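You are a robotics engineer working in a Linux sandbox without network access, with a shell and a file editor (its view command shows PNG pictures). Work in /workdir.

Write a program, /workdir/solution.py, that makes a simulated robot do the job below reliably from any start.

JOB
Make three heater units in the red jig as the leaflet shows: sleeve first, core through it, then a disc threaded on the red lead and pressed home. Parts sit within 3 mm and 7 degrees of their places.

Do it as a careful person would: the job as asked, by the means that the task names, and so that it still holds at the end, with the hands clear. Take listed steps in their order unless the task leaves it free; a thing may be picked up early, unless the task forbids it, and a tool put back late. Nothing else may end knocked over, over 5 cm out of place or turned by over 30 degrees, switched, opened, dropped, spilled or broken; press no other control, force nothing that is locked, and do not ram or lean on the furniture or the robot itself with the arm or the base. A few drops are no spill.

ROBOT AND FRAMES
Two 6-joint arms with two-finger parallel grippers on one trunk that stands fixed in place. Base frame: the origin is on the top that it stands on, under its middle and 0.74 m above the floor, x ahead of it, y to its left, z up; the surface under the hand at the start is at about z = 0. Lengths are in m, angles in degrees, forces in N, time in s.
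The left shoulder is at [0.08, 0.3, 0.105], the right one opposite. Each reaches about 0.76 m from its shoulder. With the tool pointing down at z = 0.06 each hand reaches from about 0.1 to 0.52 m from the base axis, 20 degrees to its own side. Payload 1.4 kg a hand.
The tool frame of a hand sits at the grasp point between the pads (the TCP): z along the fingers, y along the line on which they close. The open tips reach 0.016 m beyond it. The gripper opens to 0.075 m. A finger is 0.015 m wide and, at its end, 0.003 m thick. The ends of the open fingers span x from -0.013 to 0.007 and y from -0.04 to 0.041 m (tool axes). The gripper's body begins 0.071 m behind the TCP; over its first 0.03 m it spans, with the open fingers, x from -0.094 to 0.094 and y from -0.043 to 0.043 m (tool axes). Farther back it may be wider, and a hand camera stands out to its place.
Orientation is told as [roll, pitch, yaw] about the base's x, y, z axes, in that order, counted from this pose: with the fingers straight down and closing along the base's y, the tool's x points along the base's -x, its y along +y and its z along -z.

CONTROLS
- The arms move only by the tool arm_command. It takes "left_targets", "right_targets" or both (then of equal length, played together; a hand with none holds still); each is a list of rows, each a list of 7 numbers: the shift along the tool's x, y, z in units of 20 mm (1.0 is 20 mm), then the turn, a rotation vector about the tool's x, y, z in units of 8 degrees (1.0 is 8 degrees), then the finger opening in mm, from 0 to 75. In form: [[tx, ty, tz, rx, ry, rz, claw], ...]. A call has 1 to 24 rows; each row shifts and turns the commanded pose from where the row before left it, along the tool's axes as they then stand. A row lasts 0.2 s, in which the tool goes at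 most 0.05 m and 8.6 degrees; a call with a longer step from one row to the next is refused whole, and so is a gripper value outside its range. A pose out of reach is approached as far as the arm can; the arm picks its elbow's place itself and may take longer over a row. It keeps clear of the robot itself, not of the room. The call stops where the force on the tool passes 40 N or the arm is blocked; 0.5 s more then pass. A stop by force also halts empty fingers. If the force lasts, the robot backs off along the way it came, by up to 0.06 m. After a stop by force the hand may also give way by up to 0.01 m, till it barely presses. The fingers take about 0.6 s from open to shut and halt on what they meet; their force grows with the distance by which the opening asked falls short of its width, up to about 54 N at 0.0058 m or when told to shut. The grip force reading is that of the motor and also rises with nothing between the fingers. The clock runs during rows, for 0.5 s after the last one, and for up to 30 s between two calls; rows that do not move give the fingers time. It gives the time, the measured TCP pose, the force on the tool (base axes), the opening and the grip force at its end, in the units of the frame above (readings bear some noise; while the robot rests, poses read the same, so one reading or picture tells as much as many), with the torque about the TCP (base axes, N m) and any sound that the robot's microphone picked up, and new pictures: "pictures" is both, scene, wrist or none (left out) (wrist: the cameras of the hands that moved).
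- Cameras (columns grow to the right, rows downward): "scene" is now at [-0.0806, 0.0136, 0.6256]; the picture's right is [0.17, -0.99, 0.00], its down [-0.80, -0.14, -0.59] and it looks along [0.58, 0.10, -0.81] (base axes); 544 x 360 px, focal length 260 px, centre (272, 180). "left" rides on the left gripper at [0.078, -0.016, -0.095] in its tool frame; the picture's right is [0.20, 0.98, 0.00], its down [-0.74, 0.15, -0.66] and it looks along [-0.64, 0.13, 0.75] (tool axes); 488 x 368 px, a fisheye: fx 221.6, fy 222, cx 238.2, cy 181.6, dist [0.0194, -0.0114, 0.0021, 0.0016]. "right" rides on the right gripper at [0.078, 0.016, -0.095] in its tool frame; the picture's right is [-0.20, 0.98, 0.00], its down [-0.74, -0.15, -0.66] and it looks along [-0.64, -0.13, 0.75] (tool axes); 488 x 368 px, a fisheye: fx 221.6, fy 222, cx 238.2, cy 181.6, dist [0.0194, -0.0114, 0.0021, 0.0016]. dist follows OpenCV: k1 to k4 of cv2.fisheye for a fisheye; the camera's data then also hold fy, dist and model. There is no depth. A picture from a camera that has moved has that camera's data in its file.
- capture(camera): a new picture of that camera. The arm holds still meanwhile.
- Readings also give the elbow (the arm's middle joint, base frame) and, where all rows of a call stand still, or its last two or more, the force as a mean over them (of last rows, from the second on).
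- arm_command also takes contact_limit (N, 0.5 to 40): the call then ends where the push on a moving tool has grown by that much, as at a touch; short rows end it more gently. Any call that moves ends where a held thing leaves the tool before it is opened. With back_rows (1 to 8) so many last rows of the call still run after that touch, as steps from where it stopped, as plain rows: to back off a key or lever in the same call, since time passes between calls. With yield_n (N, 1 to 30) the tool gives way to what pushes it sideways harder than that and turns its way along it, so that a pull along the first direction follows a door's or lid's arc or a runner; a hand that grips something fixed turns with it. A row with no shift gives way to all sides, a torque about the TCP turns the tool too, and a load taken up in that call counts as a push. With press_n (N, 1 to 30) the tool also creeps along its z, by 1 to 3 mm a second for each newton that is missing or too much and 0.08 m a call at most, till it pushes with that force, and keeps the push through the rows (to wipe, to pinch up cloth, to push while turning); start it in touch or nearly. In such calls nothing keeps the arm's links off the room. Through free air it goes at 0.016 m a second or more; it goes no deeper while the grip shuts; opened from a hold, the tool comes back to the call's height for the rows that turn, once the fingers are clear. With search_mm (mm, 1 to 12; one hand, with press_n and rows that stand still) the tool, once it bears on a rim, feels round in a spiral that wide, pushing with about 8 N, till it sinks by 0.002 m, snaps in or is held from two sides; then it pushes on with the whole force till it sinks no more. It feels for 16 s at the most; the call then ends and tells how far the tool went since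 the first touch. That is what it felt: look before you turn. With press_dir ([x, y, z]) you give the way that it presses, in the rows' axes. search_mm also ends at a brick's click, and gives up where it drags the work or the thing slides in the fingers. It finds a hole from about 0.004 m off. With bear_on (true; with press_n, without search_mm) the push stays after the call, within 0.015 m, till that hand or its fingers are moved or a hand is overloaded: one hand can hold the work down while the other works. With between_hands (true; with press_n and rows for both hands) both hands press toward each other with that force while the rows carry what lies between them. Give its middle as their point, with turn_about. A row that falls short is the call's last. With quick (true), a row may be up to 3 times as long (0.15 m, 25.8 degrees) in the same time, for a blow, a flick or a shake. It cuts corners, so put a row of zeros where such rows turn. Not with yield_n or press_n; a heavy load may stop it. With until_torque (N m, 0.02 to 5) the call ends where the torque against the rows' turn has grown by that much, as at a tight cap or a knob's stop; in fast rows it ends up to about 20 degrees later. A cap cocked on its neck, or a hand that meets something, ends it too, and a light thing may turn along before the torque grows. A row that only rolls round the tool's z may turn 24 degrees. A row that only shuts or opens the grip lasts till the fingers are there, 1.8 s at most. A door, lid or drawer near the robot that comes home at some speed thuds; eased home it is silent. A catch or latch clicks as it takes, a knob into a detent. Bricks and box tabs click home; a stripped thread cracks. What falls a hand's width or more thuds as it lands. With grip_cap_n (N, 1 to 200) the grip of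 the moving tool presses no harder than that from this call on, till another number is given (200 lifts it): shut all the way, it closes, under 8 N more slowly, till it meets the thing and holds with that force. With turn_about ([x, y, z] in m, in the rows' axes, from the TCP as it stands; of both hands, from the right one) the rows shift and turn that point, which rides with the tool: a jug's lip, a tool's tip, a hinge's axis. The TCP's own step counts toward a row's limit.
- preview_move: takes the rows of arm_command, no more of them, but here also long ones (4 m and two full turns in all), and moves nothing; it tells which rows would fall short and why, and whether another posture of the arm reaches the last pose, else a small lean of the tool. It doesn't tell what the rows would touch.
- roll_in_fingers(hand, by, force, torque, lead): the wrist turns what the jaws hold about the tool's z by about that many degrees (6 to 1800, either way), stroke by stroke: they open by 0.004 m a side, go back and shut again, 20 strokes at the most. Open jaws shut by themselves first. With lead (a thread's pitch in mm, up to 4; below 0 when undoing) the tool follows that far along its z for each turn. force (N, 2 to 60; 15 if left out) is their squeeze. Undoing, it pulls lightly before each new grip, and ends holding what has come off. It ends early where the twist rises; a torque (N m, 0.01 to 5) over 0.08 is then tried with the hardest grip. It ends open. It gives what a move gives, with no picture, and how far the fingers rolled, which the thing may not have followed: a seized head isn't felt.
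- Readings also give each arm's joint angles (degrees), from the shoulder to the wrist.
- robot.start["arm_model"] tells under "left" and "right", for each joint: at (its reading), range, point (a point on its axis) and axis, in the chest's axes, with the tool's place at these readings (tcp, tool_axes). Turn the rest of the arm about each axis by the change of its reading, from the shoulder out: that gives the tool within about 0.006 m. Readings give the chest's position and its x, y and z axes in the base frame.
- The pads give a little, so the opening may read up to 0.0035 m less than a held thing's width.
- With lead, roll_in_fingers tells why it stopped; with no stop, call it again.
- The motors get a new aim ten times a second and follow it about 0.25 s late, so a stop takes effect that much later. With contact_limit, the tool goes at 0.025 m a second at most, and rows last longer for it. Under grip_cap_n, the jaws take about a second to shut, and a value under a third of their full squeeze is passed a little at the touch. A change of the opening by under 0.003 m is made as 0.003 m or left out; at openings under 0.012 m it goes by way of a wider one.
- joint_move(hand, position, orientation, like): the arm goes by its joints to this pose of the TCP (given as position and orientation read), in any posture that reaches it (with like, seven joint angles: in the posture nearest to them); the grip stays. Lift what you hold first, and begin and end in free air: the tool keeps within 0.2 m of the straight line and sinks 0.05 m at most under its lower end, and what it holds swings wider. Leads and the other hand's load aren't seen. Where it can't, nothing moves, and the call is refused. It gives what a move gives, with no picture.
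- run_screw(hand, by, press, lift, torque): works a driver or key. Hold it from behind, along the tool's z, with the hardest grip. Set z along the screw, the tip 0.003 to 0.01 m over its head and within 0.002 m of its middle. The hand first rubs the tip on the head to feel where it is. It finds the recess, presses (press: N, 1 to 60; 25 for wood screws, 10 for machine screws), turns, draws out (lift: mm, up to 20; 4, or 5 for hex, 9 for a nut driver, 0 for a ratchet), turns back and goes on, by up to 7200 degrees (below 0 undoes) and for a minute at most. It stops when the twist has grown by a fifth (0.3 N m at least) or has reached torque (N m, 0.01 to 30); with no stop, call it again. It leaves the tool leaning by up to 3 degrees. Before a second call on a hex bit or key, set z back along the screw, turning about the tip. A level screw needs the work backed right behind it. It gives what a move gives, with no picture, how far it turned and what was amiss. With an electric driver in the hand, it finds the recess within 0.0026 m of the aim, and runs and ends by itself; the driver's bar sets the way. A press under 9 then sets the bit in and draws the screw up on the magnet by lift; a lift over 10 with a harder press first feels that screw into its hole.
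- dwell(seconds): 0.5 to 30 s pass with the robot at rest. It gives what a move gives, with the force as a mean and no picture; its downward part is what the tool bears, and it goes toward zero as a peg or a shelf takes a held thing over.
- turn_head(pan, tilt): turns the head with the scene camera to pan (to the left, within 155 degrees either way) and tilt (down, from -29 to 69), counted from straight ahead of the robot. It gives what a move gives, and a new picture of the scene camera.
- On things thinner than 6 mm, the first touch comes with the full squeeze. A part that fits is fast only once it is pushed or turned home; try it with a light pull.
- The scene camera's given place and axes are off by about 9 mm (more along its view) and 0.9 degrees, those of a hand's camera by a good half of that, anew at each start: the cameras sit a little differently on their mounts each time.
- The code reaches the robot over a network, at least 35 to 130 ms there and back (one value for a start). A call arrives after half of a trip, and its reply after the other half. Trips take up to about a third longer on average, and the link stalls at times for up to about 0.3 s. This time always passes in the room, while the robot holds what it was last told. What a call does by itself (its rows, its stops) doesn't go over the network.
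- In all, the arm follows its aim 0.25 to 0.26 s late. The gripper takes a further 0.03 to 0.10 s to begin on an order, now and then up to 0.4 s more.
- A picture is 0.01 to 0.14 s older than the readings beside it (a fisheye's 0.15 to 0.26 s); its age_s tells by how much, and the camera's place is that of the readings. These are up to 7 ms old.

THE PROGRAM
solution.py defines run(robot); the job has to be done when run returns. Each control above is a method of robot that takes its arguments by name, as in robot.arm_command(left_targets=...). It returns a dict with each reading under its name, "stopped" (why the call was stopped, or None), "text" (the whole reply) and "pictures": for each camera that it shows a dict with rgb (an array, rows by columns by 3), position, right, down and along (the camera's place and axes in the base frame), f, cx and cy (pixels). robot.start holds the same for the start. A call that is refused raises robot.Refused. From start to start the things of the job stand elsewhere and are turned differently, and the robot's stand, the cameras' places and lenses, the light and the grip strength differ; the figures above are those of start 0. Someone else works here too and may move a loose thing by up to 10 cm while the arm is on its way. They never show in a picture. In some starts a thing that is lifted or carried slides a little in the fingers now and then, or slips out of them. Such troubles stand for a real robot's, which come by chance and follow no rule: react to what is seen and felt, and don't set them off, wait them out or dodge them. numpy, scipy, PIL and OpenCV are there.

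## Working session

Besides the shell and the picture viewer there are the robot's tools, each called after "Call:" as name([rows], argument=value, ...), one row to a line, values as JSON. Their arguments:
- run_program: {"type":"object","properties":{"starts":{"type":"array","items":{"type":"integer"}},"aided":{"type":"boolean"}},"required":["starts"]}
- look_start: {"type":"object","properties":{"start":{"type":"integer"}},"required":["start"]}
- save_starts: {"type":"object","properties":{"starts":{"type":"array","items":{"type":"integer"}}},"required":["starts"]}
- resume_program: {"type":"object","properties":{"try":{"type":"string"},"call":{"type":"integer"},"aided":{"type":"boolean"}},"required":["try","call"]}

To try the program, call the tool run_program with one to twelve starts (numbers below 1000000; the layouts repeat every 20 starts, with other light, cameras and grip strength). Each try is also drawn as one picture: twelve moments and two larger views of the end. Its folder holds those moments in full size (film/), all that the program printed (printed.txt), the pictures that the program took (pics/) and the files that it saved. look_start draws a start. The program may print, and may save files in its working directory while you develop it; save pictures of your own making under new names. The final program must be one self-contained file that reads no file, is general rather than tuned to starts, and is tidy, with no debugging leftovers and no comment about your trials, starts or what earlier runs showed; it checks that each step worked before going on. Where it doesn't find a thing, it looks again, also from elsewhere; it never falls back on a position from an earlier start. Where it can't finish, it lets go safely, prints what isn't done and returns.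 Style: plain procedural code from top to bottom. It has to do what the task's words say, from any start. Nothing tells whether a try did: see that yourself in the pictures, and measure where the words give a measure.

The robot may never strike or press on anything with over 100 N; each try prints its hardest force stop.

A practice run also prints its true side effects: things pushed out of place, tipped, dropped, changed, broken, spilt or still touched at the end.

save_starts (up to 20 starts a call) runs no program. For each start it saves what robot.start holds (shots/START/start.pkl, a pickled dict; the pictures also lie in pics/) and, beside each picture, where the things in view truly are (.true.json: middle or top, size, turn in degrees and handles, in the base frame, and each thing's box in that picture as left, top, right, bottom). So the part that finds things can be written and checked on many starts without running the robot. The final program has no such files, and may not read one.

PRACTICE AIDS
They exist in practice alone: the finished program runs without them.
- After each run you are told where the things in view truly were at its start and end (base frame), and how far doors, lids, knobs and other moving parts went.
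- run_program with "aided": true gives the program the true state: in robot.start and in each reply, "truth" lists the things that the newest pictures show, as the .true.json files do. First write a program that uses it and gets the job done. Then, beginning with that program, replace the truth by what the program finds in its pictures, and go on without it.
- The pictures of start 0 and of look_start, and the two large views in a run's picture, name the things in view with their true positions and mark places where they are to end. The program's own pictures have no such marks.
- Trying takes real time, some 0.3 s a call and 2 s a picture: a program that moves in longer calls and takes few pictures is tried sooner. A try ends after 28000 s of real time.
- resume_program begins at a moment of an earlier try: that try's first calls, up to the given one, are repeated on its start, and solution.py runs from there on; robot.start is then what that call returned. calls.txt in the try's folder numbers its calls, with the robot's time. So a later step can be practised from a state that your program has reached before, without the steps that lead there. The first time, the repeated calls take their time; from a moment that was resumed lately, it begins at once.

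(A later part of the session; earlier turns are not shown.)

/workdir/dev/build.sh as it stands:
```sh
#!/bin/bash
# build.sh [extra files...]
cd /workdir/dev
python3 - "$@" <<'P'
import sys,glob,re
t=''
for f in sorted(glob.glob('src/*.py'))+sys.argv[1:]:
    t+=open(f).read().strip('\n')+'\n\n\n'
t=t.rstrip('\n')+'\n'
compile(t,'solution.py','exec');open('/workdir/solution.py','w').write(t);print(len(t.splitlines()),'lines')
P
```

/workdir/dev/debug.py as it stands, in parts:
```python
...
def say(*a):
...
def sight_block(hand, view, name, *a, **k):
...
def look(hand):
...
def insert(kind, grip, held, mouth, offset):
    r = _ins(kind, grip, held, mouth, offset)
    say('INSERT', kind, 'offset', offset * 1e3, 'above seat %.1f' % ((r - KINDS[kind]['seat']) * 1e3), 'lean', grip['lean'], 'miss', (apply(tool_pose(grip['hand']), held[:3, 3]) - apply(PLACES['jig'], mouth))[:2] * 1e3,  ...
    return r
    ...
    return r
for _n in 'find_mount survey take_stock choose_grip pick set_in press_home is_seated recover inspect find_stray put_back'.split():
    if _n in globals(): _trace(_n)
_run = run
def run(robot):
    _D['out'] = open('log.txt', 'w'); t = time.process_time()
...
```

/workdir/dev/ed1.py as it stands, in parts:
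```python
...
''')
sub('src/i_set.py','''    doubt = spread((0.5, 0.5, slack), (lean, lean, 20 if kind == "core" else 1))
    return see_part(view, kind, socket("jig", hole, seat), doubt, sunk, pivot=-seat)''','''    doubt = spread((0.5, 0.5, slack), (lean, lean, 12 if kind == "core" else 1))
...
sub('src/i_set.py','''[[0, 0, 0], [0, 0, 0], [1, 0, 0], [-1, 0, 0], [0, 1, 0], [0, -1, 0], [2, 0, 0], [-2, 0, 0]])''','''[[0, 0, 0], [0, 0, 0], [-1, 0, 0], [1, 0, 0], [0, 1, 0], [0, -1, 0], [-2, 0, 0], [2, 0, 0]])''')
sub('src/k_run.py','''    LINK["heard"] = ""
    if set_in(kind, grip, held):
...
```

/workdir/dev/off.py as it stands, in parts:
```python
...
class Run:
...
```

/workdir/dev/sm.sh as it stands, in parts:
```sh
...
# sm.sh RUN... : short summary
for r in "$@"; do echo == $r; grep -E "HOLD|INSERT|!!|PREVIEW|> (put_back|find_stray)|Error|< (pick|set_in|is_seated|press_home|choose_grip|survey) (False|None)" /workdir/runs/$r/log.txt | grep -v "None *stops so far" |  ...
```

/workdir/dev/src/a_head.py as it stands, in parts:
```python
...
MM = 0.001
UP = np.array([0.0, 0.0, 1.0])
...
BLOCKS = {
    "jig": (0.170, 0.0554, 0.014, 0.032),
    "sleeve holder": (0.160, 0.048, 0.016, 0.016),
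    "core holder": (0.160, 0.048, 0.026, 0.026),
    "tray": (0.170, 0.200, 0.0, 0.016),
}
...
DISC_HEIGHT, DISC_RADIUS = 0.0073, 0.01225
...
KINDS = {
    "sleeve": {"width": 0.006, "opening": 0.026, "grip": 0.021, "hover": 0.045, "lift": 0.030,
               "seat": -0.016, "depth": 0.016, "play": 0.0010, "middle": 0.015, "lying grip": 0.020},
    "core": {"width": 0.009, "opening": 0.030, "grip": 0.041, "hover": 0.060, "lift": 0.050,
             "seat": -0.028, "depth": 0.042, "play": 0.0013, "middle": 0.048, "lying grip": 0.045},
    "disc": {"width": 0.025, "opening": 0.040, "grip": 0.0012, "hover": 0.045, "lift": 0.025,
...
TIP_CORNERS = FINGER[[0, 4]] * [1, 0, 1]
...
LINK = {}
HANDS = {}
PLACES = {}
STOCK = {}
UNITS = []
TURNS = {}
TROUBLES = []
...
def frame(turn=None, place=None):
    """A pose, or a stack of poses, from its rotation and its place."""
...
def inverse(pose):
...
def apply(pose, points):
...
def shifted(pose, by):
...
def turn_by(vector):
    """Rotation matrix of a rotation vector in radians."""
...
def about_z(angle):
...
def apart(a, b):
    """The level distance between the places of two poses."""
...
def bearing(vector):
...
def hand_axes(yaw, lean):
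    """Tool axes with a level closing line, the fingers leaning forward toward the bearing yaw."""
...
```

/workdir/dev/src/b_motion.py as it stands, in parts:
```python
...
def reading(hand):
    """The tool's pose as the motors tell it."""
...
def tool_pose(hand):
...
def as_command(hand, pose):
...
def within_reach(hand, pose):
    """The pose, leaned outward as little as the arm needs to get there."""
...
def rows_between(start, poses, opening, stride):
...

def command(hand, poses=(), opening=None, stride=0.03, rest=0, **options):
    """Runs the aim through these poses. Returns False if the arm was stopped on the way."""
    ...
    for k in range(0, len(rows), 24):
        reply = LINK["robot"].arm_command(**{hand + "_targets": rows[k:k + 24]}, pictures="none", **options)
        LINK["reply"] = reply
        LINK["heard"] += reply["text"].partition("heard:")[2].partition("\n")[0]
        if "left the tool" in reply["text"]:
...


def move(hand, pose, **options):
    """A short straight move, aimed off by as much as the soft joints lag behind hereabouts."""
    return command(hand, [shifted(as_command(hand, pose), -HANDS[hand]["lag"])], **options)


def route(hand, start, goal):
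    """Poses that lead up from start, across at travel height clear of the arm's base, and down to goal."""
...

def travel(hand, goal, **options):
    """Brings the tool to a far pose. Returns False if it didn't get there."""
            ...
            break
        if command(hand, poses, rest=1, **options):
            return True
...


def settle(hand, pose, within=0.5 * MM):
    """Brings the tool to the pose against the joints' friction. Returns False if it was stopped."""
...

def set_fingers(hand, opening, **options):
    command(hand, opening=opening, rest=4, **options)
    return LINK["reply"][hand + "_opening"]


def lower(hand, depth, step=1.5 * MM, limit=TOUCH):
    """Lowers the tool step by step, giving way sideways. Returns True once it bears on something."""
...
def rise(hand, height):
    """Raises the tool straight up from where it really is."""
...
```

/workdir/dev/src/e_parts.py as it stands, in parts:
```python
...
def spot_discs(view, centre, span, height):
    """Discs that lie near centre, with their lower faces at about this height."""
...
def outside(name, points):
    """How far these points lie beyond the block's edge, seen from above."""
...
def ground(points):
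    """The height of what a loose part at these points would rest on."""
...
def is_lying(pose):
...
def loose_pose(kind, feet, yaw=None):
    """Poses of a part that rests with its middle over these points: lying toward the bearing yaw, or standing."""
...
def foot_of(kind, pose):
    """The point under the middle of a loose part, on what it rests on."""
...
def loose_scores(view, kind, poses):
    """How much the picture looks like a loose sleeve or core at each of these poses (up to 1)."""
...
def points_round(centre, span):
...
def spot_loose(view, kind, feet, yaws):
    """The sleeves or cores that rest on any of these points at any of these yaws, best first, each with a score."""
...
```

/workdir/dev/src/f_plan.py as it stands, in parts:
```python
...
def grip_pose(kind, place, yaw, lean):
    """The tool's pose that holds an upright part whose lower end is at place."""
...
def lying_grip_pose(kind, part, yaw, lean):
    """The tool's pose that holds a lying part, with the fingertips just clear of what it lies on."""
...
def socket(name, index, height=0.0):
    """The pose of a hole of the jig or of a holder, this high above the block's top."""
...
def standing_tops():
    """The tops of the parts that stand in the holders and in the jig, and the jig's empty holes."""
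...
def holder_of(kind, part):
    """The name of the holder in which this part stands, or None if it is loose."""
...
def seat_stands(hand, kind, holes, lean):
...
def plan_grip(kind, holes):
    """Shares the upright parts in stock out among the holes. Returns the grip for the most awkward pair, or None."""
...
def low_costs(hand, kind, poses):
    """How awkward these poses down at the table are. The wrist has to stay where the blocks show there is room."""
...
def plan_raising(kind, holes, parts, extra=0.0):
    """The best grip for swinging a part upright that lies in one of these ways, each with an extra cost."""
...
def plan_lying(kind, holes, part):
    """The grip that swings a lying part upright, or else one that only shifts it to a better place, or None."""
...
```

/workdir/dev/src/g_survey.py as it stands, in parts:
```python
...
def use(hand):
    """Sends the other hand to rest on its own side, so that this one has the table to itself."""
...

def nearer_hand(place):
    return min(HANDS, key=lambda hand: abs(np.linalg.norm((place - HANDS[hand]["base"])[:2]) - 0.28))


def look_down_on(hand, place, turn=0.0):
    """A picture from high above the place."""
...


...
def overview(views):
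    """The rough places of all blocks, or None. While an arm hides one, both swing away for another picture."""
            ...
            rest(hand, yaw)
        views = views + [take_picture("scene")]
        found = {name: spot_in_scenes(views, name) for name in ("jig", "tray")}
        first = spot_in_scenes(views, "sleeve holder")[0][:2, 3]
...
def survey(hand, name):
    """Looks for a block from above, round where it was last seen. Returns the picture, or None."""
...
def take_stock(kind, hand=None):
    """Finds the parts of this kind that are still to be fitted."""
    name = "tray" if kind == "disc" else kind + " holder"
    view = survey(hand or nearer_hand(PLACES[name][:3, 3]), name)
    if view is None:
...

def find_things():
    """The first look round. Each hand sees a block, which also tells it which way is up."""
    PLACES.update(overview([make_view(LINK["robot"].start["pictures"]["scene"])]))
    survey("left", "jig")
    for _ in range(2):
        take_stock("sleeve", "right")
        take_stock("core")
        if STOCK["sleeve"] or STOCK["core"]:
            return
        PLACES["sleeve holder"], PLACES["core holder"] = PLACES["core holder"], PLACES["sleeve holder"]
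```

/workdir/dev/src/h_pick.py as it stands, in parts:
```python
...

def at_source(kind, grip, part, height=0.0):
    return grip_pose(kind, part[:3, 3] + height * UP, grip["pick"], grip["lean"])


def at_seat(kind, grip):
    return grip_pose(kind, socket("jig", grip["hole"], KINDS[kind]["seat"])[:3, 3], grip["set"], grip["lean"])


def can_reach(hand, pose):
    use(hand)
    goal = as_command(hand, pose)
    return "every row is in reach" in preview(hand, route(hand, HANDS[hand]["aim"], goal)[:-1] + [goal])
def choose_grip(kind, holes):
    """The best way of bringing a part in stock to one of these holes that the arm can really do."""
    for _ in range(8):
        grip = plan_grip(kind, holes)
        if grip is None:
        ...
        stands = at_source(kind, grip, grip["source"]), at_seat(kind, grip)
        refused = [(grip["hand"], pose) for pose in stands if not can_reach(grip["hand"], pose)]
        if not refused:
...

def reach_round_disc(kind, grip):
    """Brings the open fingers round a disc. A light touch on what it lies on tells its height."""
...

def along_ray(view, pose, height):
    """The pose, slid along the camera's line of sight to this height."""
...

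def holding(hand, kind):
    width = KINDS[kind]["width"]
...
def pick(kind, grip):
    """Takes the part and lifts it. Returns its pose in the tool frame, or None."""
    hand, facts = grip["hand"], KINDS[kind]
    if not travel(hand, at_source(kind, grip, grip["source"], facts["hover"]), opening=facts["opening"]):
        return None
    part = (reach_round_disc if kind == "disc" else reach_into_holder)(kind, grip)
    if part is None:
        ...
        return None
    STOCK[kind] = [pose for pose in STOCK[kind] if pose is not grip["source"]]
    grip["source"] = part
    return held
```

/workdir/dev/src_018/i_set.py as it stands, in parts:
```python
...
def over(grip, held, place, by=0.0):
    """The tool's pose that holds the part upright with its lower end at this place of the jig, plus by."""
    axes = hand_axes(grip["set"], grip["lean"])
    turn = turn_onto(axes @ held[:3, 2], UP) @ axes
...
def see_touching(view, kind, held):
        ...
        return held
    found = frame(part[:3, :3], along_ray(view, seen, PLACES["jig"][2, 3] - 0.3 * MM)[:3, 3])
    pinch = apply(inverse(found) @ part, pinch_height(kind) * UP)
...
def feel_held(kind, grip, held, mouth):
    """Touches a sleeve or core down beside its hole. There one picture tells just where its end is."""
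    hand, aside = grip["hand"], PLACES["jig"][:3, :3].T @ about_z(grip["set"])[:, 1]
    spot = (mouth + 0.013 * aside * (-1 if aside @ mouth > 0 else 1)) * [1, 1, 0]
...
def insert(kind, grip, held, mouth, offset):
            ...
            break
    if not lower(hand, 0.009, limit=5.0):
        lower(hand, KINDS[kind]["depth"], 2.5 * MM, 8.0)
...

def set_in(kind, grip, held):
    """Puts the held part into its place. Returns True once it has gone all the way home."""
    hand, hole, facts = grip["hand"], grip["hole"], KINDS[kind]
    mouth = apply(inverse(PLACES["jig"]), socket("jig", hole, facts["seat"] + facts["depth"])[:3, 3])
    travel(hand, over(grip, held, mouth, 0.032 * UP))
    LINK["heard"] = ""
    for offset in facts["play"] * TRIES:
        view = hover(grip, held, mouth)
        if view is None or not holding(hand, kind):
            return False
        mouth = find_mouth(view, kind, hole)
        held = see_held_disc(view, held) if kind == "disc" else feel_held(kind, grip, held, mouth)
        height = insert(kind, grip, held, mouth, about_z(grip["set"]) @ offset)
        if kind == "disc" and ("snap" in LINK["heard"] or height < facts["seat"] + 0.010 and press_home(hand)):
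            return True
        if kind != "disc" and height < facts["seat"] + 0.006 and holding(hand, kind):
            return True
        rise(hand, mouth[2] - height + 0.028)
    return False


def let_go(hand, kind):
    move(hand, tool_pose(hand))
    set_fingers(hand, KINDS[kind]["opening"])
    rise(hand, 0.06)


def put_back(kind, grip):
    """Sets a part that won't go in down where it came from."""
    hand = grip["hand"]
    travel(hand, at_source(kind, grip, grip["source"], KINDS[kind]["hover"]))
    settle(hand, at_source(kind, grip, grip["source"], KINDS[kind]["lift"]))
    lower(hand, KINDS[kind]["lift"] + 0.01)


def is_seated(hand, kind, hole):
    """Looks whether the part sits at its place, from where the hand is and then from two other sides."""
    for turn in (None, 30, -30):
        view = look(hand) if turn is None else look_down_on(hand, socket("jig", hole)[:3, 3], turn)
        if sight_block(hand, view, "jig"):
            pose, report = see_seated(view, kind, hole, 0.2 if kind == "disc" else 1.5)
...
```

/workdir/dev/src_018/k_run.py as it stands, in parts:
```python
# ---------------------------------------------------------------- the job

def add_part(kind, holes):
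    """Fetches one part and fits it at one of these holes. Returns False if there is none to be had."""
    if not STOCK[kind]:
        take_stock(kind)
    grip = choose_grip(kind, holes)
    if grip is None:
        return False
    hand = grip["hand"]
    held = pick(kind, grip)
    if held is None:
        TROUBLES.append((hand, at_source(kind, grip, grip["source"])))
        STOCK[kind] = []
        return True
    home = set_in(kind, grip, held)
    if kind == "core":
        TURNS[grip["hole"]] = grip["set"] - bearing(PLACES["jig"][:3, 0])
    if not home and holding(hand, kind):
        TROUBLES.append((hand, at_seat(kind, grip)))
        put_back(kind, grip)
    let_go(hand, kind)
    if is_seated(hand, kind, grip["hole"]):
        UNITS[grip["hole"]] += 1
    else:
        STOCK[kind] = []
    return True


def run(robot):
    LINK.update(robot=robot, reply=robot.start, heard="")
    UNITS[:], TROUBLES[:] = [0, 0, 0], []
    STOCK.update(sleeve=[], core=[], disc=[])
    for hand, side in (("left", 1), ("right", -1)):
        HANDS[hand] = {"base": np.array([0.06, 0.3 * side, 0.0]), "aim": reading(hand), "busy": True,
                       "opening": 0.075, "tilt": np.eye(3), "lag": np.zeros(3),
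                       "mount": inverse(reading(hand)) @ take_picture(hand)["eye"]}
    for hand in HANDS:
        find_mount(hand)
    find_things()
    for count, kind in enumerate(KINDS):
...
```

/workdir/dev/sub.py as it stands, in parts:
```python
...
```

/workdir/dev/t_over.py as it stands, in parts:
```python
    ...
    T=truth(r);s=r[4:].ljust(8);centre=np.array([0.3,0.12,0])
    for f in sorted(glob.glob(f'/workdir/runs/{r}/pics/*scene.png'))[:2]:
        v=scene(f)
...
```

```bash
cd /workdir/dev; python3 - <<'P'
from sub import *
sub('src/b_motion.py','''        reply = LINK["robot"].arm_command(**{hand + "_targets": rows[k:k + 24]}, pictures="none", **options)
        LINK["reply"] = reply
''','''        reply = LINK["reply"] = LINK["robot"].arm_command(**{hand + "_targets": rows[k:k + 24]}, pictures="none")
''')
sub('src/b_motion.py','stride=0.03, rest=0, **options):','stride=0.03, rest=0):')
sub('src/b_motion.py','''def set_fingers(hand, opening, **options):
    command(hand, opening=opening, rest=4, **options)''','''def set_fingers(hand, opening):
    command(hand, opening=opening, rest=4)''')
sub('src/b_motion.py','def move(hand, pose, **options):','def move(hand, pose, stride=0.03):')
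sub('src/b_motion.py','-HANDS[hand]["lag"])], **options)','-HANDS[hand]["lag"])], stride=stride)')
sub('src/b_motion.py','def travel(hand, goal, **options):','def travel(hand, goal, opening=None):')
sub('src/b_motion.py','command(hand, poses, rest=1, **options)','command(hand, poses, opening, rest=1)')
# survey
sub('src/g_survey.py','''        views = views + [take_picture("scene")]
''','''        views = LINK["scenes"] = views + [take_picture("scene")]
''')
cut('src/g_survey.py','def find_things():',None,'''def find_things():
    """The first look round. Each hand sees a block, which also tells it which way is up."""
    places = overview([make_view(LINK["robot"].start["pictures"]["scene"])])
    if places is None:
        return False
    PLACES.update(places)
    if survey("left", "jig") is None and survey("right", "jig") is None:
        return False
    for _ in range(2):
        take_stock("sleeve", "right")
        take_stock("core")
        if STOCK["sleeve"] or STOCK["core"]:
            return True
        PLACES["sleeve holder"], PLACES["core holder"] = PLACES["core holder"], PLACES["sleeve holder"]
    return False


def may_be_stray(kind, pose):
    """False for a part that is known already, and for bits of the jig or the robot that look like a part."""
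    foot = foot_of(kind, pose)
    known = np.vstack([standing_tops()] + [foot_of(kind, part) for part in STOCK[kind]])
    along, across = np.abs(apply(inverse(PLACES["jig"]), foot)[:2])
    on_bracket = 0 < along - BLOCKS["jig"][0] / 2 < 0.02 and across < 0.012
    at_jig_side = 0 < outside("jig", foot) < 2 * MM
    to_robot = min(np.linalg.norm((foot - base)[:2]) for base in [0 * UP] + [s["base"] for s in HANDS.values()])
    to_known = np.linalg.norm((known - foot)[:, :2], axis=1).min()
    return not on_bracket and not at_jig_side and to_robot > 0.06 and to_known > (0.014 if kind == "disc" else 0.008)


def spot_strays(hand, kind, place, turn):
    """Looks down on a place for fallen parts. Returns their poses, each with a score."""
    view, feet = look_down_on(hand, place, turn), points_round(place * [1, 1, 0], 0.13)
    for name in ("sleeve holder", "core holder", "jig"):
        if outside(name, place) < 0.05:
            sight_block(hand, view, name)
    if kind == "disc":
        found = [(disc, 1.0) for level in [0.0, *map(floor_on, BLOCKS)] for disc in spot_discs(view, place, 0.15, level)
                 if ground(disc[:3, 3]) == level]
    else:
        feet[:, 2] = ground(feet)
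        found = spot_loose(view, kind, feet, np.arange(0, 360, 2.5) if kind == "core" else np.arange(0, 180, 5.0))
        found += spot_loose(view, kind, feet, [None]) if kind == "sleeve" else []
    return [(pose, score) for pose, score in found if may_be_stray(kind, pose)]


def find_stray(kind):
    """Searches round where a part was last seen, then between the blocks, until two pictures agree on it."""
    jig = PLACES["jig"][:3, 3]
    places = [jig + share * (PLACES[name][:3, 3] - jig) for name in BLOCKS if name != "jig" for share in (0.5, 1.0)]
    start, seen = LINK.get("last seen", jig), []
    for place in [start] + sorted(places + [jig], key=lambda place: np.linalg.norm(place - start)):
        for hand, turn in itertools.product(hands_near(place), (30, -30, 0)):
            found = spot_strays(hand, kind, place, turn)
            pairs = [(pose, score + other_score) for pose, score in found for other, other_score in seen
                     if np.linalg.norm(foot_of(kind, pose) - foot_of(kind, other)) < 0.010
                     and abs(pose[:3, 2] @ other[:3, 2]) > 0.97]
            pose, score = max(pairs, key=lambda pair: pair[1], default=(None, 0.0))
            if score > (1.35 if kind == "sleeve" else 1.1):
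                return [pose]
            seen += found
    return []
''')
cut('src/g_survey.py','def nearer_hand(','def look_down_on','''def hands_near(place):
    """The hand that sees this place best, and the other one too if the place is awkward for it."""
    misfits = {hand: abs(np.linalg.norm((place - state["base"])[:2]) - 0.28) for hand, state in HANDS.items()}
    hands = sorted(HANDS, key=misfits.get)
    return hands if misfits[hands[0]] > 0.08 else hands[:1]


''')
sub('src/g_survey.py','hand or nearer_hand(PLACES[name][:3, 3])','hand or hands_near(PLACES[name][:3, 3])[0]')
# pick
cut('src/h_pick.py','def at_source(','def can_reach','''def at_source(kind, grip, part, height=0.0):
    if is_lying(part):
        return lying_grip_pose(kind, shifted(part, height * UP), *grip["pick"])
    return grip_pose(kind, part[:3, 3] + height * UP, *grip["pick"])


def at_seat(kind, grip, height=0.0):
    return grip_pose(kind, socket("jig", grip["hole"], KINDS[kind]["seat"] + height)[:3, 3], *grip["set"])


''')
cut('src/h_pick.py','    for _ in range(8):\n        grip = plan_grip','        refused = ','''    lying = [part for part in STOCK[kind] if is_lying(part)]
    for _ in range(8):
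        grip = (plan_lying(kind, holes, lying[0]) if lying else None) or plan_grip(kind, holes)
        if grip is None:
            return None
        stands = [at_source(kind, grip, grip["source"])] + ([at_seat(kind, grip)] if "hole" in grip else [])
''')
cut('src/h_pick.py','def reach_round_disc(','def along_ray','''def reach_round(kind, grip):
    """Brings the open fingers round a loose part. A light touch on what it rests on tells its height."""
    hand, part = grip["hand"], grip["source"]
    for doubt, height in (((15, 15, 2.5), 0.018), ((2, 2, 1), 0.012)):
        part = refind(look(hand), kind, part, doubt)
        if part is None:
            return None
        settle(hand, at_source(kind, grip, part, height), within=MM)
    if not lower(hand, 0.03 + (0.0 if is_lying(part) else KINDS[kind]["grip"]), 2 * MM):
        return None
    view = look(hand)
    floor = apply(view["tool"], TIP_CORNERS)[:, 2].min()
    part = along_ray(view, part, floor + part[2, 3] - foot_of(kind, part)[2])
    for doubt in ((3, 3, 0.05), (1.5, 1.5, 0.05)):
        part = refind(view, kind, part, doubt)
        if part is None:
            return None
        settle(hand, at_source(kind, grip, part), within=0.6 * MM)
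        view = look(hand)
    return part


''')
cut('src/h_pick.py','def along_ray(','def holding','''def along_ray(view, pose, place, height):
    """The pose, slid along the camera's line of sight through place, until that is at this height."""
    ray = place - view["eye"][:3, 3]
    return shifted(pose, ray * (height - place[2]) / ray[2])


''')
sub('src/h_pick.py','''    floor = apply(view["tool"], TIP_CORNERS)[:, 2].min()
    part = along_ray(view, part, floor + part[2, 3] - foot_of(kind, part)[2])
''','''    part = along_ray(view, part, foot_of(kind, part), apply(view["tool"], TIP_CORNERS)[:, 2].min())
''')
sub('src/i_set.py','along_ray(view, seen, PLACES','along_ray(view, seen, seen[:3, 3], PLACES')
sub('src/h_pick.py','(reach_round_disc if kind == "disc" else reach_into_holder)(kind, grip)','(reach_into_holder if holder_of(kind, grip["source"]) else reach_round)(kind, grip)')
sub('src/h_pick.py','''    STOCK[kind] = [pose for pose in STOCK[kind] if pose is not grip["source"]]
''','''    taken = foot_of(kind, grip["source"])
    STOCK[kind] = [pose for pose in STOCK[kind] if np.linalg.norm(foot_of(kind, pose) - taken) > MM]
''')
sub('src/h_pick.py','''    hand, facts = grip["hand"], KINDS[kind]
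    if not travel(''','''    hand, facts = grip["hand"], KINDS[kind]
    LINK["last seen"] = foot_of(kind, grip["source"])
    if not travel(''')
# set
sub('src/i_set.py','hand_axes(grip["set"], grip["lean"])','hand_axes(*grip["set"])')
sub('src/i_set.py','about_z(grip["set"])[:, 1]','about_z(grip["set"][0])[:, 1]')
cut('src/i_set.py','def set_in(','def is_seated','''def set_in(kind, grip, held):
    """Puts the held part into its place. Returns True once it has gone all the way home."""
    hand, hole, facts = grip["hand"], grip["hole"], KINDS[kind]
    mouth = apply(inverse(PLACES["jig"]), socket("jig", hole, facts["seat"] + facts["depth"])[:3, 3])
    LINK["heard"] = ""
    if not travel(hand, over(grip, held, mouth, 0.032 * UP)):
        return False
    for offset in facts["play"] * TRIES:
        view = hover(grip, held, mouth)
        if view is None or not holding(hand, kind):
            return False
        mouth = find_mouth(view, kind, hole)
        held = see_held_disc(view, held) if kind == "disc" else feel_held(kind, grip, held, mouth)
        height = insert(kind, grip, held, mouth, about_z(grip["set"][0]) @ offset)
        if not holding(hand, kind):
            return "snap" in LINK["heard"]
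        if kind == "disc" and ("snap" in LINK["heard"] or height < facts["seat"] + 0.010 and press_home(hand)):
            return True
        if kind != "disc" and height < facts["seat"] + 0.006:
            return True
        rise(hand, mouth[2] - height + 0.028)
    return False


def press_loose_disc(grip):
    """If the disc has slipped onto its lead, the fingertips press it home. Returns True once it has snapped."""
    hand = grip["hand"]
    travel(hand, at_seat("disc", grip, 0.05))
    view = look(hand)
    if not sight_block(hand, view, "jig"):
        return False
    if refind(view, "disc", socket("jig", grip["hole"], KINDS["disc"]["seat"] + 3 * MM), (5.5, 5.5, 3)) is None:
        return False
    set_fingers(hand, 0.014)
    settle(hand, at_seat("disc", grip, DISC_HEIGHT + 0.014), within=MM)
    home = lower(hand, 0.02) and press_home(hand)
    rise(hand, 0.06)
    return home


def let_go(hand, kind):
    move(hand, tool_pose(hand))
    set_fingers(hand, KINDS[kind]["opening"])
    rise(hand, 0.06)


def bare_spots():
    """Places on the table round the jig that have nothing close by."""
    maps = [plan_view(view, colour_maps(view)["table"], 0.0, PLACES["jig"][:3, 3], 0.3, 0.01) for view in LINK["scenes"]]
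    room = 0.01 * ndimage.distance_transform_edt(np.max([table for table, _ in maps], axis=0) > 0.3)
    places = maps[0][1][::2, ::2][room[::2, ::2] > 0.04]
    return places[np.min([outside(name, places) for name in BLOCKS], axis=0) > 0.05]


def lay_down(kind, grip, held, holes):
    """Puts the held part on the bare table; a lying one so that it is easy to swing upright from there."""
    hand, source = grip["hand"], grip["source"]
    spots, turns = bare_spots(), np.arange(0.0, 360.0, 15.0)
    moves = frame(about_z(np.tile(turns, len(spots))), np.repeat(spots, len(turns), axis=0))
    poses = moves @ shifted(at_source(kind, grip, source), -foot_of(kind, source))
    costs = low_costs(hand, kind, poses) + apart(poses, PLACES["jig"]) / 0.2
    way = plan_raising(kind, holes, poses @ held, costs)["way"] if is_lying(source) else np.argmin(costs)
    LINK["last seen"] = moves[way, :3, 3]
    if travel(hand, shifted(poses[way], 0.04 * UP)):
        settle(hand, shifted(poses[way], 0.014 * UP), within=2 * MM)
    if holding(hand, kind):
        lower(hand, reading(hand)[2, 3], 2 * MM)


''')
sub('src/i_set.py','''    if not lower(hand, 0.009, limit=5.0):''','''    if holding(hand, kind) and not lower(hand, 0.009, limit=5.0):''')
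open('src/k_run.py','w').write('''# ---------------------------------------------------------------- the job

def add_part(kind, holes):
    """Fetches one part and fits it at one of these holes. Returns False if there is none to be had."""
    if len(STOCK[kind]) < len(holes):
        take_stock(kind)
    if len(STOCK[kind]) < len(holes):
        STOCK[kind] += find_stray(kind)
    grip = choose_grip(kind, holes)
    if grip is None:
        return False
    hand, held = grip["hand"], pick(kind, grip)
    if held is None:
        TROUBLES.append((hand, at_source(kind, grip, grip["source"])))
        STOCK[kind] = []
        return True
    if "hole" not in grip:
        lay_down(kind, grip, held, holes)
        let_go(hand, kind)
        return True
    home = set_in(kind, grip, held)
    if not home and holding(hand, kind):
        TROUBLES.append((hand, at_seat(kind, grip)))
        lay_down(kind, grip, held, holes)
    let_go(hand, kind)
    if kind == "core":
        TURNS[grip["hole"]] = grip["set"][0] - bearing(PLACES["jig"][:3, 0])
    if (kind != "disc" or home or press_loose_disc(grip)) and is_seated(hand, kind, grip["hole"]):
        UNITS[grip["hole"]] += 1
    return True


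def run(robot):
    LINK.update(robot=robot, reply=robot.start, heard="")
    UNITS[:] = [0, 0, 0]
    STOCK.update(sleeve=[], core=[], disc=[])
    for hand, side in (("left", 1), ("right", -1)):
        HANDS[hand] = {"base": np.array([0.06, 0.3 * side, 0.0]), "aim": reading(hand), "busy": True,
                       "opening": 0.075, "tilt": np.eye(3), "lag": np.zeros(3),
                       "mount": inverse(reading(hand)) @ take_picture(hand)["eye"]}
    for hand in HANDS:
        if not find_mount(hand):
            print(f"The {hand} camera doesn't make out its fingers; its given place has to do.")
    if not find_things():
        print("Nothing is done: the jig, the holders or the tray can't be found.")
        return
    for count, kind in enumerate(KINDS):
        for _ in range(14):
            holes = [hole for hole in range(3) if UNITS[hole] == count]
            if not holes or not add_part(kind, holes):
                break
    use(None)
    for hole, count in enumerate(UNITS):
        print(f"Unit {hole + 1} " + ("is done." if count == 3 else f"lacks: {', '.join(list(KINDS)[count:])}."))
''')
sub('debug.py',"'lean', grip['lean']","'set', grip['set']")
sub('debug.py',"is_seated recover inspect find_stray put_back","is_seated find_stray lay_down press_loose_disc")
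s=open('debug.py').read().replace("_run = run\n","""_strays = spot_strays
def spot_strays(hand, kind, place, turn):
    r = _strays(hand, kind, place, turn)
    say('STRAYS', hand, kind, place * 1e3, turn, *['%s%s%.2f' % (np.round(foot_of(kind, p) * 1e3).astype(int), 'y%d ' % bearing(p[:3, 2]) if is_lying(p) else 'up ', s) for p, s in sorted(r, key=lambda m: -m[1])[:4]])
    return r
_refind = refind
def refind(view, kind, part, doubt):
    r = _refind(view, kind, part, doubt)
    if kind != 'disc': say('REFIND', view, kind, doubt[0], 'None' if r is None else '%s yaw %.1f score %.2f' % ((foot_of(kind, r) - foot_of(kind, part)) * 1e3, bearing(r[:3, 2]), loose_scores(view, kind, r[None])[0]))
    return r
_run = run
""");open('debug.py','w').write(s)
P
cat > x_slip.py <<'P'
# test harness: lets parts go in mid-carry
_plan = {"sleeve": 1, "core": 1, "disc": 1}
_set_in = set_in
def set_in(kind, grip, held):
    rng = np.random.default_rng(int(abs(LINK["robot"].start["left_force"][0] * 1e3 + LINK["robot"].start["right_position"][0] * 1e5)) + len(kind) + _plan[kind] * 7 + SEED)
    hand = grip["hand"]
    if _plan[kind] and UNITS.count(list(KINDS).index(kind)) <= rng.integers(1, 4):
        _plan[kind] -= 1
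        goal = over(grip, held, apply(inverse(PLACES["jig"]), socket("jig", grip["hole"], 0.0)[:3, 3]), (0.032 + KINDS[kind]["seat"] + KINDS[kind]["depth"]) * UP)
        aim = HANDS[hand]["aim"]
        rows = rows_between(aim, route(hand, aim, within_reach(hand, as_command(hand, goal))), 0.0, 0.03)
        n = int(rng.integers(4, len(rows)))
        for r in rows[n:]: r[6] = 40.0
        rows = rows[:n + 3]
        for j in range(0, len(rows), 24):
            LINK["reply"] = LINK["robot"].arm_command(**{hand + "_targets": rows[j:j + 24]}, pictures="none")
        for r in rows:
            aim = aim @ frame(turn_by(np.radians(np.array(r[3:6]) * 8)), np.array(r[:3]) * 0.02)
        HANDS[hand]["aim"] = aim
        set_fingers(hand, 0.04); set_fingers(hand, 0.0)
        LINK["last seen"] = reading(hand)[:3, 3]; LINK["heard"] = ""
        say("DROP", kind, reading(hand))
        return False
    return _set_in(kind, grip, held)
SEED = 0
P
sed -i 's/> (put_back|find_stray)/DROP|STRAYS|REFIND|(<|>) (lay_down|find_stray|press_loose_disc)/' sm.sh
./build.sh x_slip.py debug.py; awk 'length>120' src/*.py
```

```text
1686 lines
    maps = [plan_view(view, colour_maps(view)["table"], 0.0, PLACES["jig"][:3, 3], 0.3, 0.01) for view in LINK["scenes"]]
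```

```bash
cd /workdir/dev; python3 - <<'P'
from sub import *
sub('src/i_set.py','''    maps = [plan_view(view, colour_maps(view)["table"], 0.0, PLACES["jig"][:3, 3], 0.3, 0.01) for view in LINK["scenes"]]
''','''    centre = PLACES["jig"][:3, 3]
    maps = [plan_view(view, colour_maps(view)["table"], 0.0, centre, 0.3, 0.01) for view in LINK["scenes"]]
''')
P
cat > t_lying.py <<'P'
from t_over import *
import sys
def setup(r):
    R=Run(r);n=max(R.D['pics']);R.view(n)
    for h,s in(('left',1),('right',-1)): HANDS[h]=dict(base=np.array([0.06,0.3*s,0]),tilt=np.eye(3),mount=frame(None,[0.078,-0.016*s,-0.095]),busy=False)
    STOCK.update(sleeve=[],core=[],disc=[]);UNITS[:]=[1,1,1]
    LINK['scenes']=[scene(f) for f in sorted(glob.glob(R.d+'/pics/*scene.png'))[:2]]
rng=np.random.default_rng(0)
for r in sys.argv[1:]:
    setup(r);jig=PLACES['jig'][:3,3];s=r+' spots %d'%len(bare_spots())
    for kind in('sleeve','core'):
        UNITS[:]=[0,1,1] if kind=='sleeve' else [1,2,2]
        res=[];lay=[]
        for k in range(12):
            p=jig+rng.uniform(0,1)*(PLACES[kind+' holder'][:3,3]-jig)+rng.normal(0,0.03,3);p[2]=ground(p)
            part=loose_pose(kind,p,rng.uniform(0,360));hole=[int(rng.integers(3))];UNITS[:]=[1+(kind=='core')]*3;UNITS[hole[0]]-=1
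            g=plan_lying(kind,hole,part)
            res.append('-' if g is None else '%s%s%.0f'%('R' if 'hole' in g else 's',g['hand'][0],g['cost']))
            if g and 'hole' not in g and len(lay)<3:
                tool=at_source(kind,g,part);held=between_pads(kind,inverse(tool)@part)
                spots, turns = bare_spots(), np.arange(0.0, 360.0, 15.0)
                moves = frame(about_z(np.tile(turns, len(spots))), np.repeat(spots, len(turns), axis=0))
                poses = moves @ shifted(tool, -foot_of(kind, part))
                costs = low_costs(g['hand'], kind, poses) + apart(poses, PLACES["jig"]) / 0.2
                q=plan_raising(kind,hole,poses@held,costs)
                lay.append('%s%s y%d %.0f(%.0f)'%(q['hand'][0],np.round(moves[q['way'],:2,3]*100).astype(int),q['pick'][0],q['cost'],costs[q['way']]))
        s+='\n  '+kind+' '+' '.join(res)+' | '+' '.join(lay)
    print(s)
P
time python3 t_lying.py 019_start0 019_start1 019_start3 019_start25 019_start35 019_start18 019_start9
```

```text
019_start0 spots 317
  sleeve sr23 Rr3 sr21 sl96 Rl10 sr20 Rr10 sr30 sr32 Rr3 Rl10 Rl9 | l[23 13] y-127 3(1) l[21  9] y28 4(1) r[ 23 -13] y124 3(1)
  core sl29 sr72 Rr14 Rr19 sr28 sr31 sl36 sr35 sr25 sr21 sr23 sr39 | r[ 23 -11] y-33 3(1) l[19  1] y26 4(1) l[21 11] y28 4(1)
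019_start1 spots 291
  sleeve Rr4 Rr3 sr65 sl27 Rr3 Rr8 Rl4 Rr11 sr53 sr20 Rl5 sr20 | l[19  6] y23 3(1) l[17 22] y22 4(2) l[19 22] y45 3(1)
  core sl45 sr22 sr24 sr22 sr43 sr22 sl32 sr22 Rr4 sr23 sl29 sr22 | r[29 -8] y-42 4(1) l[21 16] y37 3(1) l[25 14] y-119 3(1)
019_start3 spots 290
  sleeve sl23 sl21 Rr5 Rl4 Rr7 Rr9 Rr11 Rl41 sr20 sr20 sr24 Rr8 | r[26 -4] y140 5(1) l[ 6 16] y-157 4(2) l[20  2] y23 4(1)
  core sl21 sr40 Rl3 sl20 - - sl26 Rl15 sl24 sl27 sr20 sl29 | r[22 -2] y-25 31(1) l[22  4] y33 4(1) r[24 -6] y138 5(1)
019_start25 spots 336
  sleeve sl26 Rr14 sr43 sr21 sr21 sr21 sl30 Rr13 sr25 Rr13 sl29 Rr8 | r[20  9] y-25 5(1) r[18 -5] y-17 15(3) r[22  9] y162 7(3)
  core sr20 sl21 sl39 Rl6 sl21 sl21 sl65 Rl6 sl22 sl21 sl21 sr30 | r[20 -5] y-20 12(3) r[24 -1] y144 121(2) r[24  5] y154 6(1)
019_start35 spots 300
  sleeve sl21 sr20 sl20 sl21 sr20 sl31 sr20 sr27 sl20 sl28 sr21 sr20 | r[25 -7] y143 6(2) r[ 9 15] y-171 7(2) r[25 -7] y140 5(2)
  core sl40 sl74 sr43 sl21 - sr20 sl24 sl21 - sl31 - - | l[21 37] y95 4(2) r[-11   9] y18 121(2) r[-1 13] y1 122(3)
019_start18 spots 289
  sleeve sl33 Rl13 sr20 Rl7 Rl5 sr34 Rr10 sl51 Rr4 sl28 sl20 sl21 | l[18 25] y45 4(2) l[36  1] y53 4(1) l[32 -1] y45 3(1)
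  core Rl12 sr44 sr39 sl33 sl26 Rl3 Rl3 sl21 sl27 sl24 sl29 sr21 | l[22 23] y54 2(1) l[30 -5] y-152 4(1) l[18 23] y-90 4(2)
019_start9 spots 264
  sleeve Rl3 sr29 Rr4 sr23 sl32 Rr6 sr20 sr20 sl20 Rl3 Rl5 sr37 | l[19 16] y28 3(1) l[19 14] y26 3(1) l[17 22] y-104 4(2)
  core sr22 sr21 Rl9 sr22 sr28 sr28 sl37 sl55 Rl3 sr47 Rr24 sr21 | l[23 14] y-123 2(1) l[23 14] y-118 3(1) l[19 18] y30 3(1)
real	0m58.033s
user	0m53.778s
sys	0m2.483s
```

```bash
cd /workdir/dev; cat > t_slant.py <<'P'
import sys
args=sys.argv[1:];sys.argv=sys.argv[:1]
from t_lying import *
for r in args:
    setup(r);s=r
    for kind in('sleeve','core'):
      for lean in(42,48,54):
        s+='\n  %s %d'%(kind,lean)
        for hole in range(3):
            UNITS[:]=[1+(kind=='core')]*3;UNITS[hole]-=1
            s+=' | '+' '.join('%s y%4d %4.0f'%(h[0],*seat_stands(h,kind,[hole],lean)[0]) for h in HANDS)
    print(s)
P
python3 t_slant.py 019_start3 019_start25 019_start35 019_start18
```

```text
019_start3
  sleeve 42 | l y  31   15 r y  61    2 | l y   1    1 r y  21    1 | l y -18    1 r y  31    1
  sleeve 48 | l y  21   22 r y  51    3 | l y  11    1 r y  11    1 | l y  -8    1 r y  11    1
  sleeve 54 | l y  21  131 r y  51    6 | l y   1    2 r y  11    1 | l y  -8    1 r y  11    1
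  core 42 | l y  21   29 r y  81  116 | l y   1    1 r y  11    2 | l y   1    1 r y  11    2
  core 48 | l y -78  134 r y  31   28 | l y   1    1 r y  11    2 | l y   1    1 r y  11    2
  core 54 | l y -88  146 r y  31   21 | l y   1    3 r y  11    2 | l y   1    1 r y   1    2
019_start25
  sleeve 42 | l y  59   27 r y  79   11 | l y -80   14 r y  59    2 | l y   9    1 r y  29    1
  sleeve 48 | l y -60  134 r y-260   10 | l y -70   21 r y  69    2 | l y   9    1 r y  29    1
  sleeve 54 | l y -50  151 r y-240  116 | l y -70  129 r y  69    2 | l y   9    1 r y  29    1
  core 42 | l y -40  139 r y  79  133 | l y -70   27 r y  79    8 | l y   9    1 r y-270    2
  core 48 | l y -70  151 r y-260  117 | l y -80  138 r y  79    7 | l y   9    3 r y-270    2
  core 54 | l y -60  165 r y-260  117 | l y -80  151 r y  79    8 | l y   9    7 r y-270    2
019_start35
  sleeve 42 | l y  62  140 r y-247    7 | l y  22    9 r y  62    2 | l y   2    1 r y  32    1
  sleeve 48 | l y -67  154 r y-237    7 | l y  22   15 r y  72    2 | l y   2    1 r y  32    1
  sleeve 54 | l y -57  179 r y-227   10 | l y  22  126 r y  72    2 | l y   2    1 r y  32    1
  core 42 | l y -87  155 r y-257  119 | l y  12   19 r y  82    8 | l y   2    1 r y  12    2
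  core 48 | l y -77  167 r y-257  117 | l y  12  129 r y  82    7 | l y   2    1 r y  12    2
  core 54 | l y -67  187 r y-257  117 | l y  12  142 r y  82    8 | l y   2    2 r y  12    2
019_start18
  sleeve 42 | l y  -1    0 r y  58    2 | l y -11    0 r y  18    1 | l y -11    0 r y  18    1
  sleeve 48 | l y  -1    0 r y  18    3 | l y -11    0 r y   8    1 | l y -11    0 r y  18    1
  sleeve 54 | l y  -1    0 r y  18    3 | l y -11    0 r y   8    1 | l y -11    0 r y  18    1
  core 42 | l y  -1    0 r y  78  117 | l y  -1    0 r y   8    5 | l y  -1    0 r y  -1    1
  core 48 | l y  -1    0 r y  28   14 | l y  -1    0 r y   8    2 | l y  -1    0 r y  -1    1
  core 54 | l y  -1    0 r y  18    6 | l y  -1    0 r y   8    1 | l y  -1    0 r y  -1    1
```

```bash
cd /workdir/dev; ./build.sh x_slip.py debug.py
```

```text
1687 lines
```

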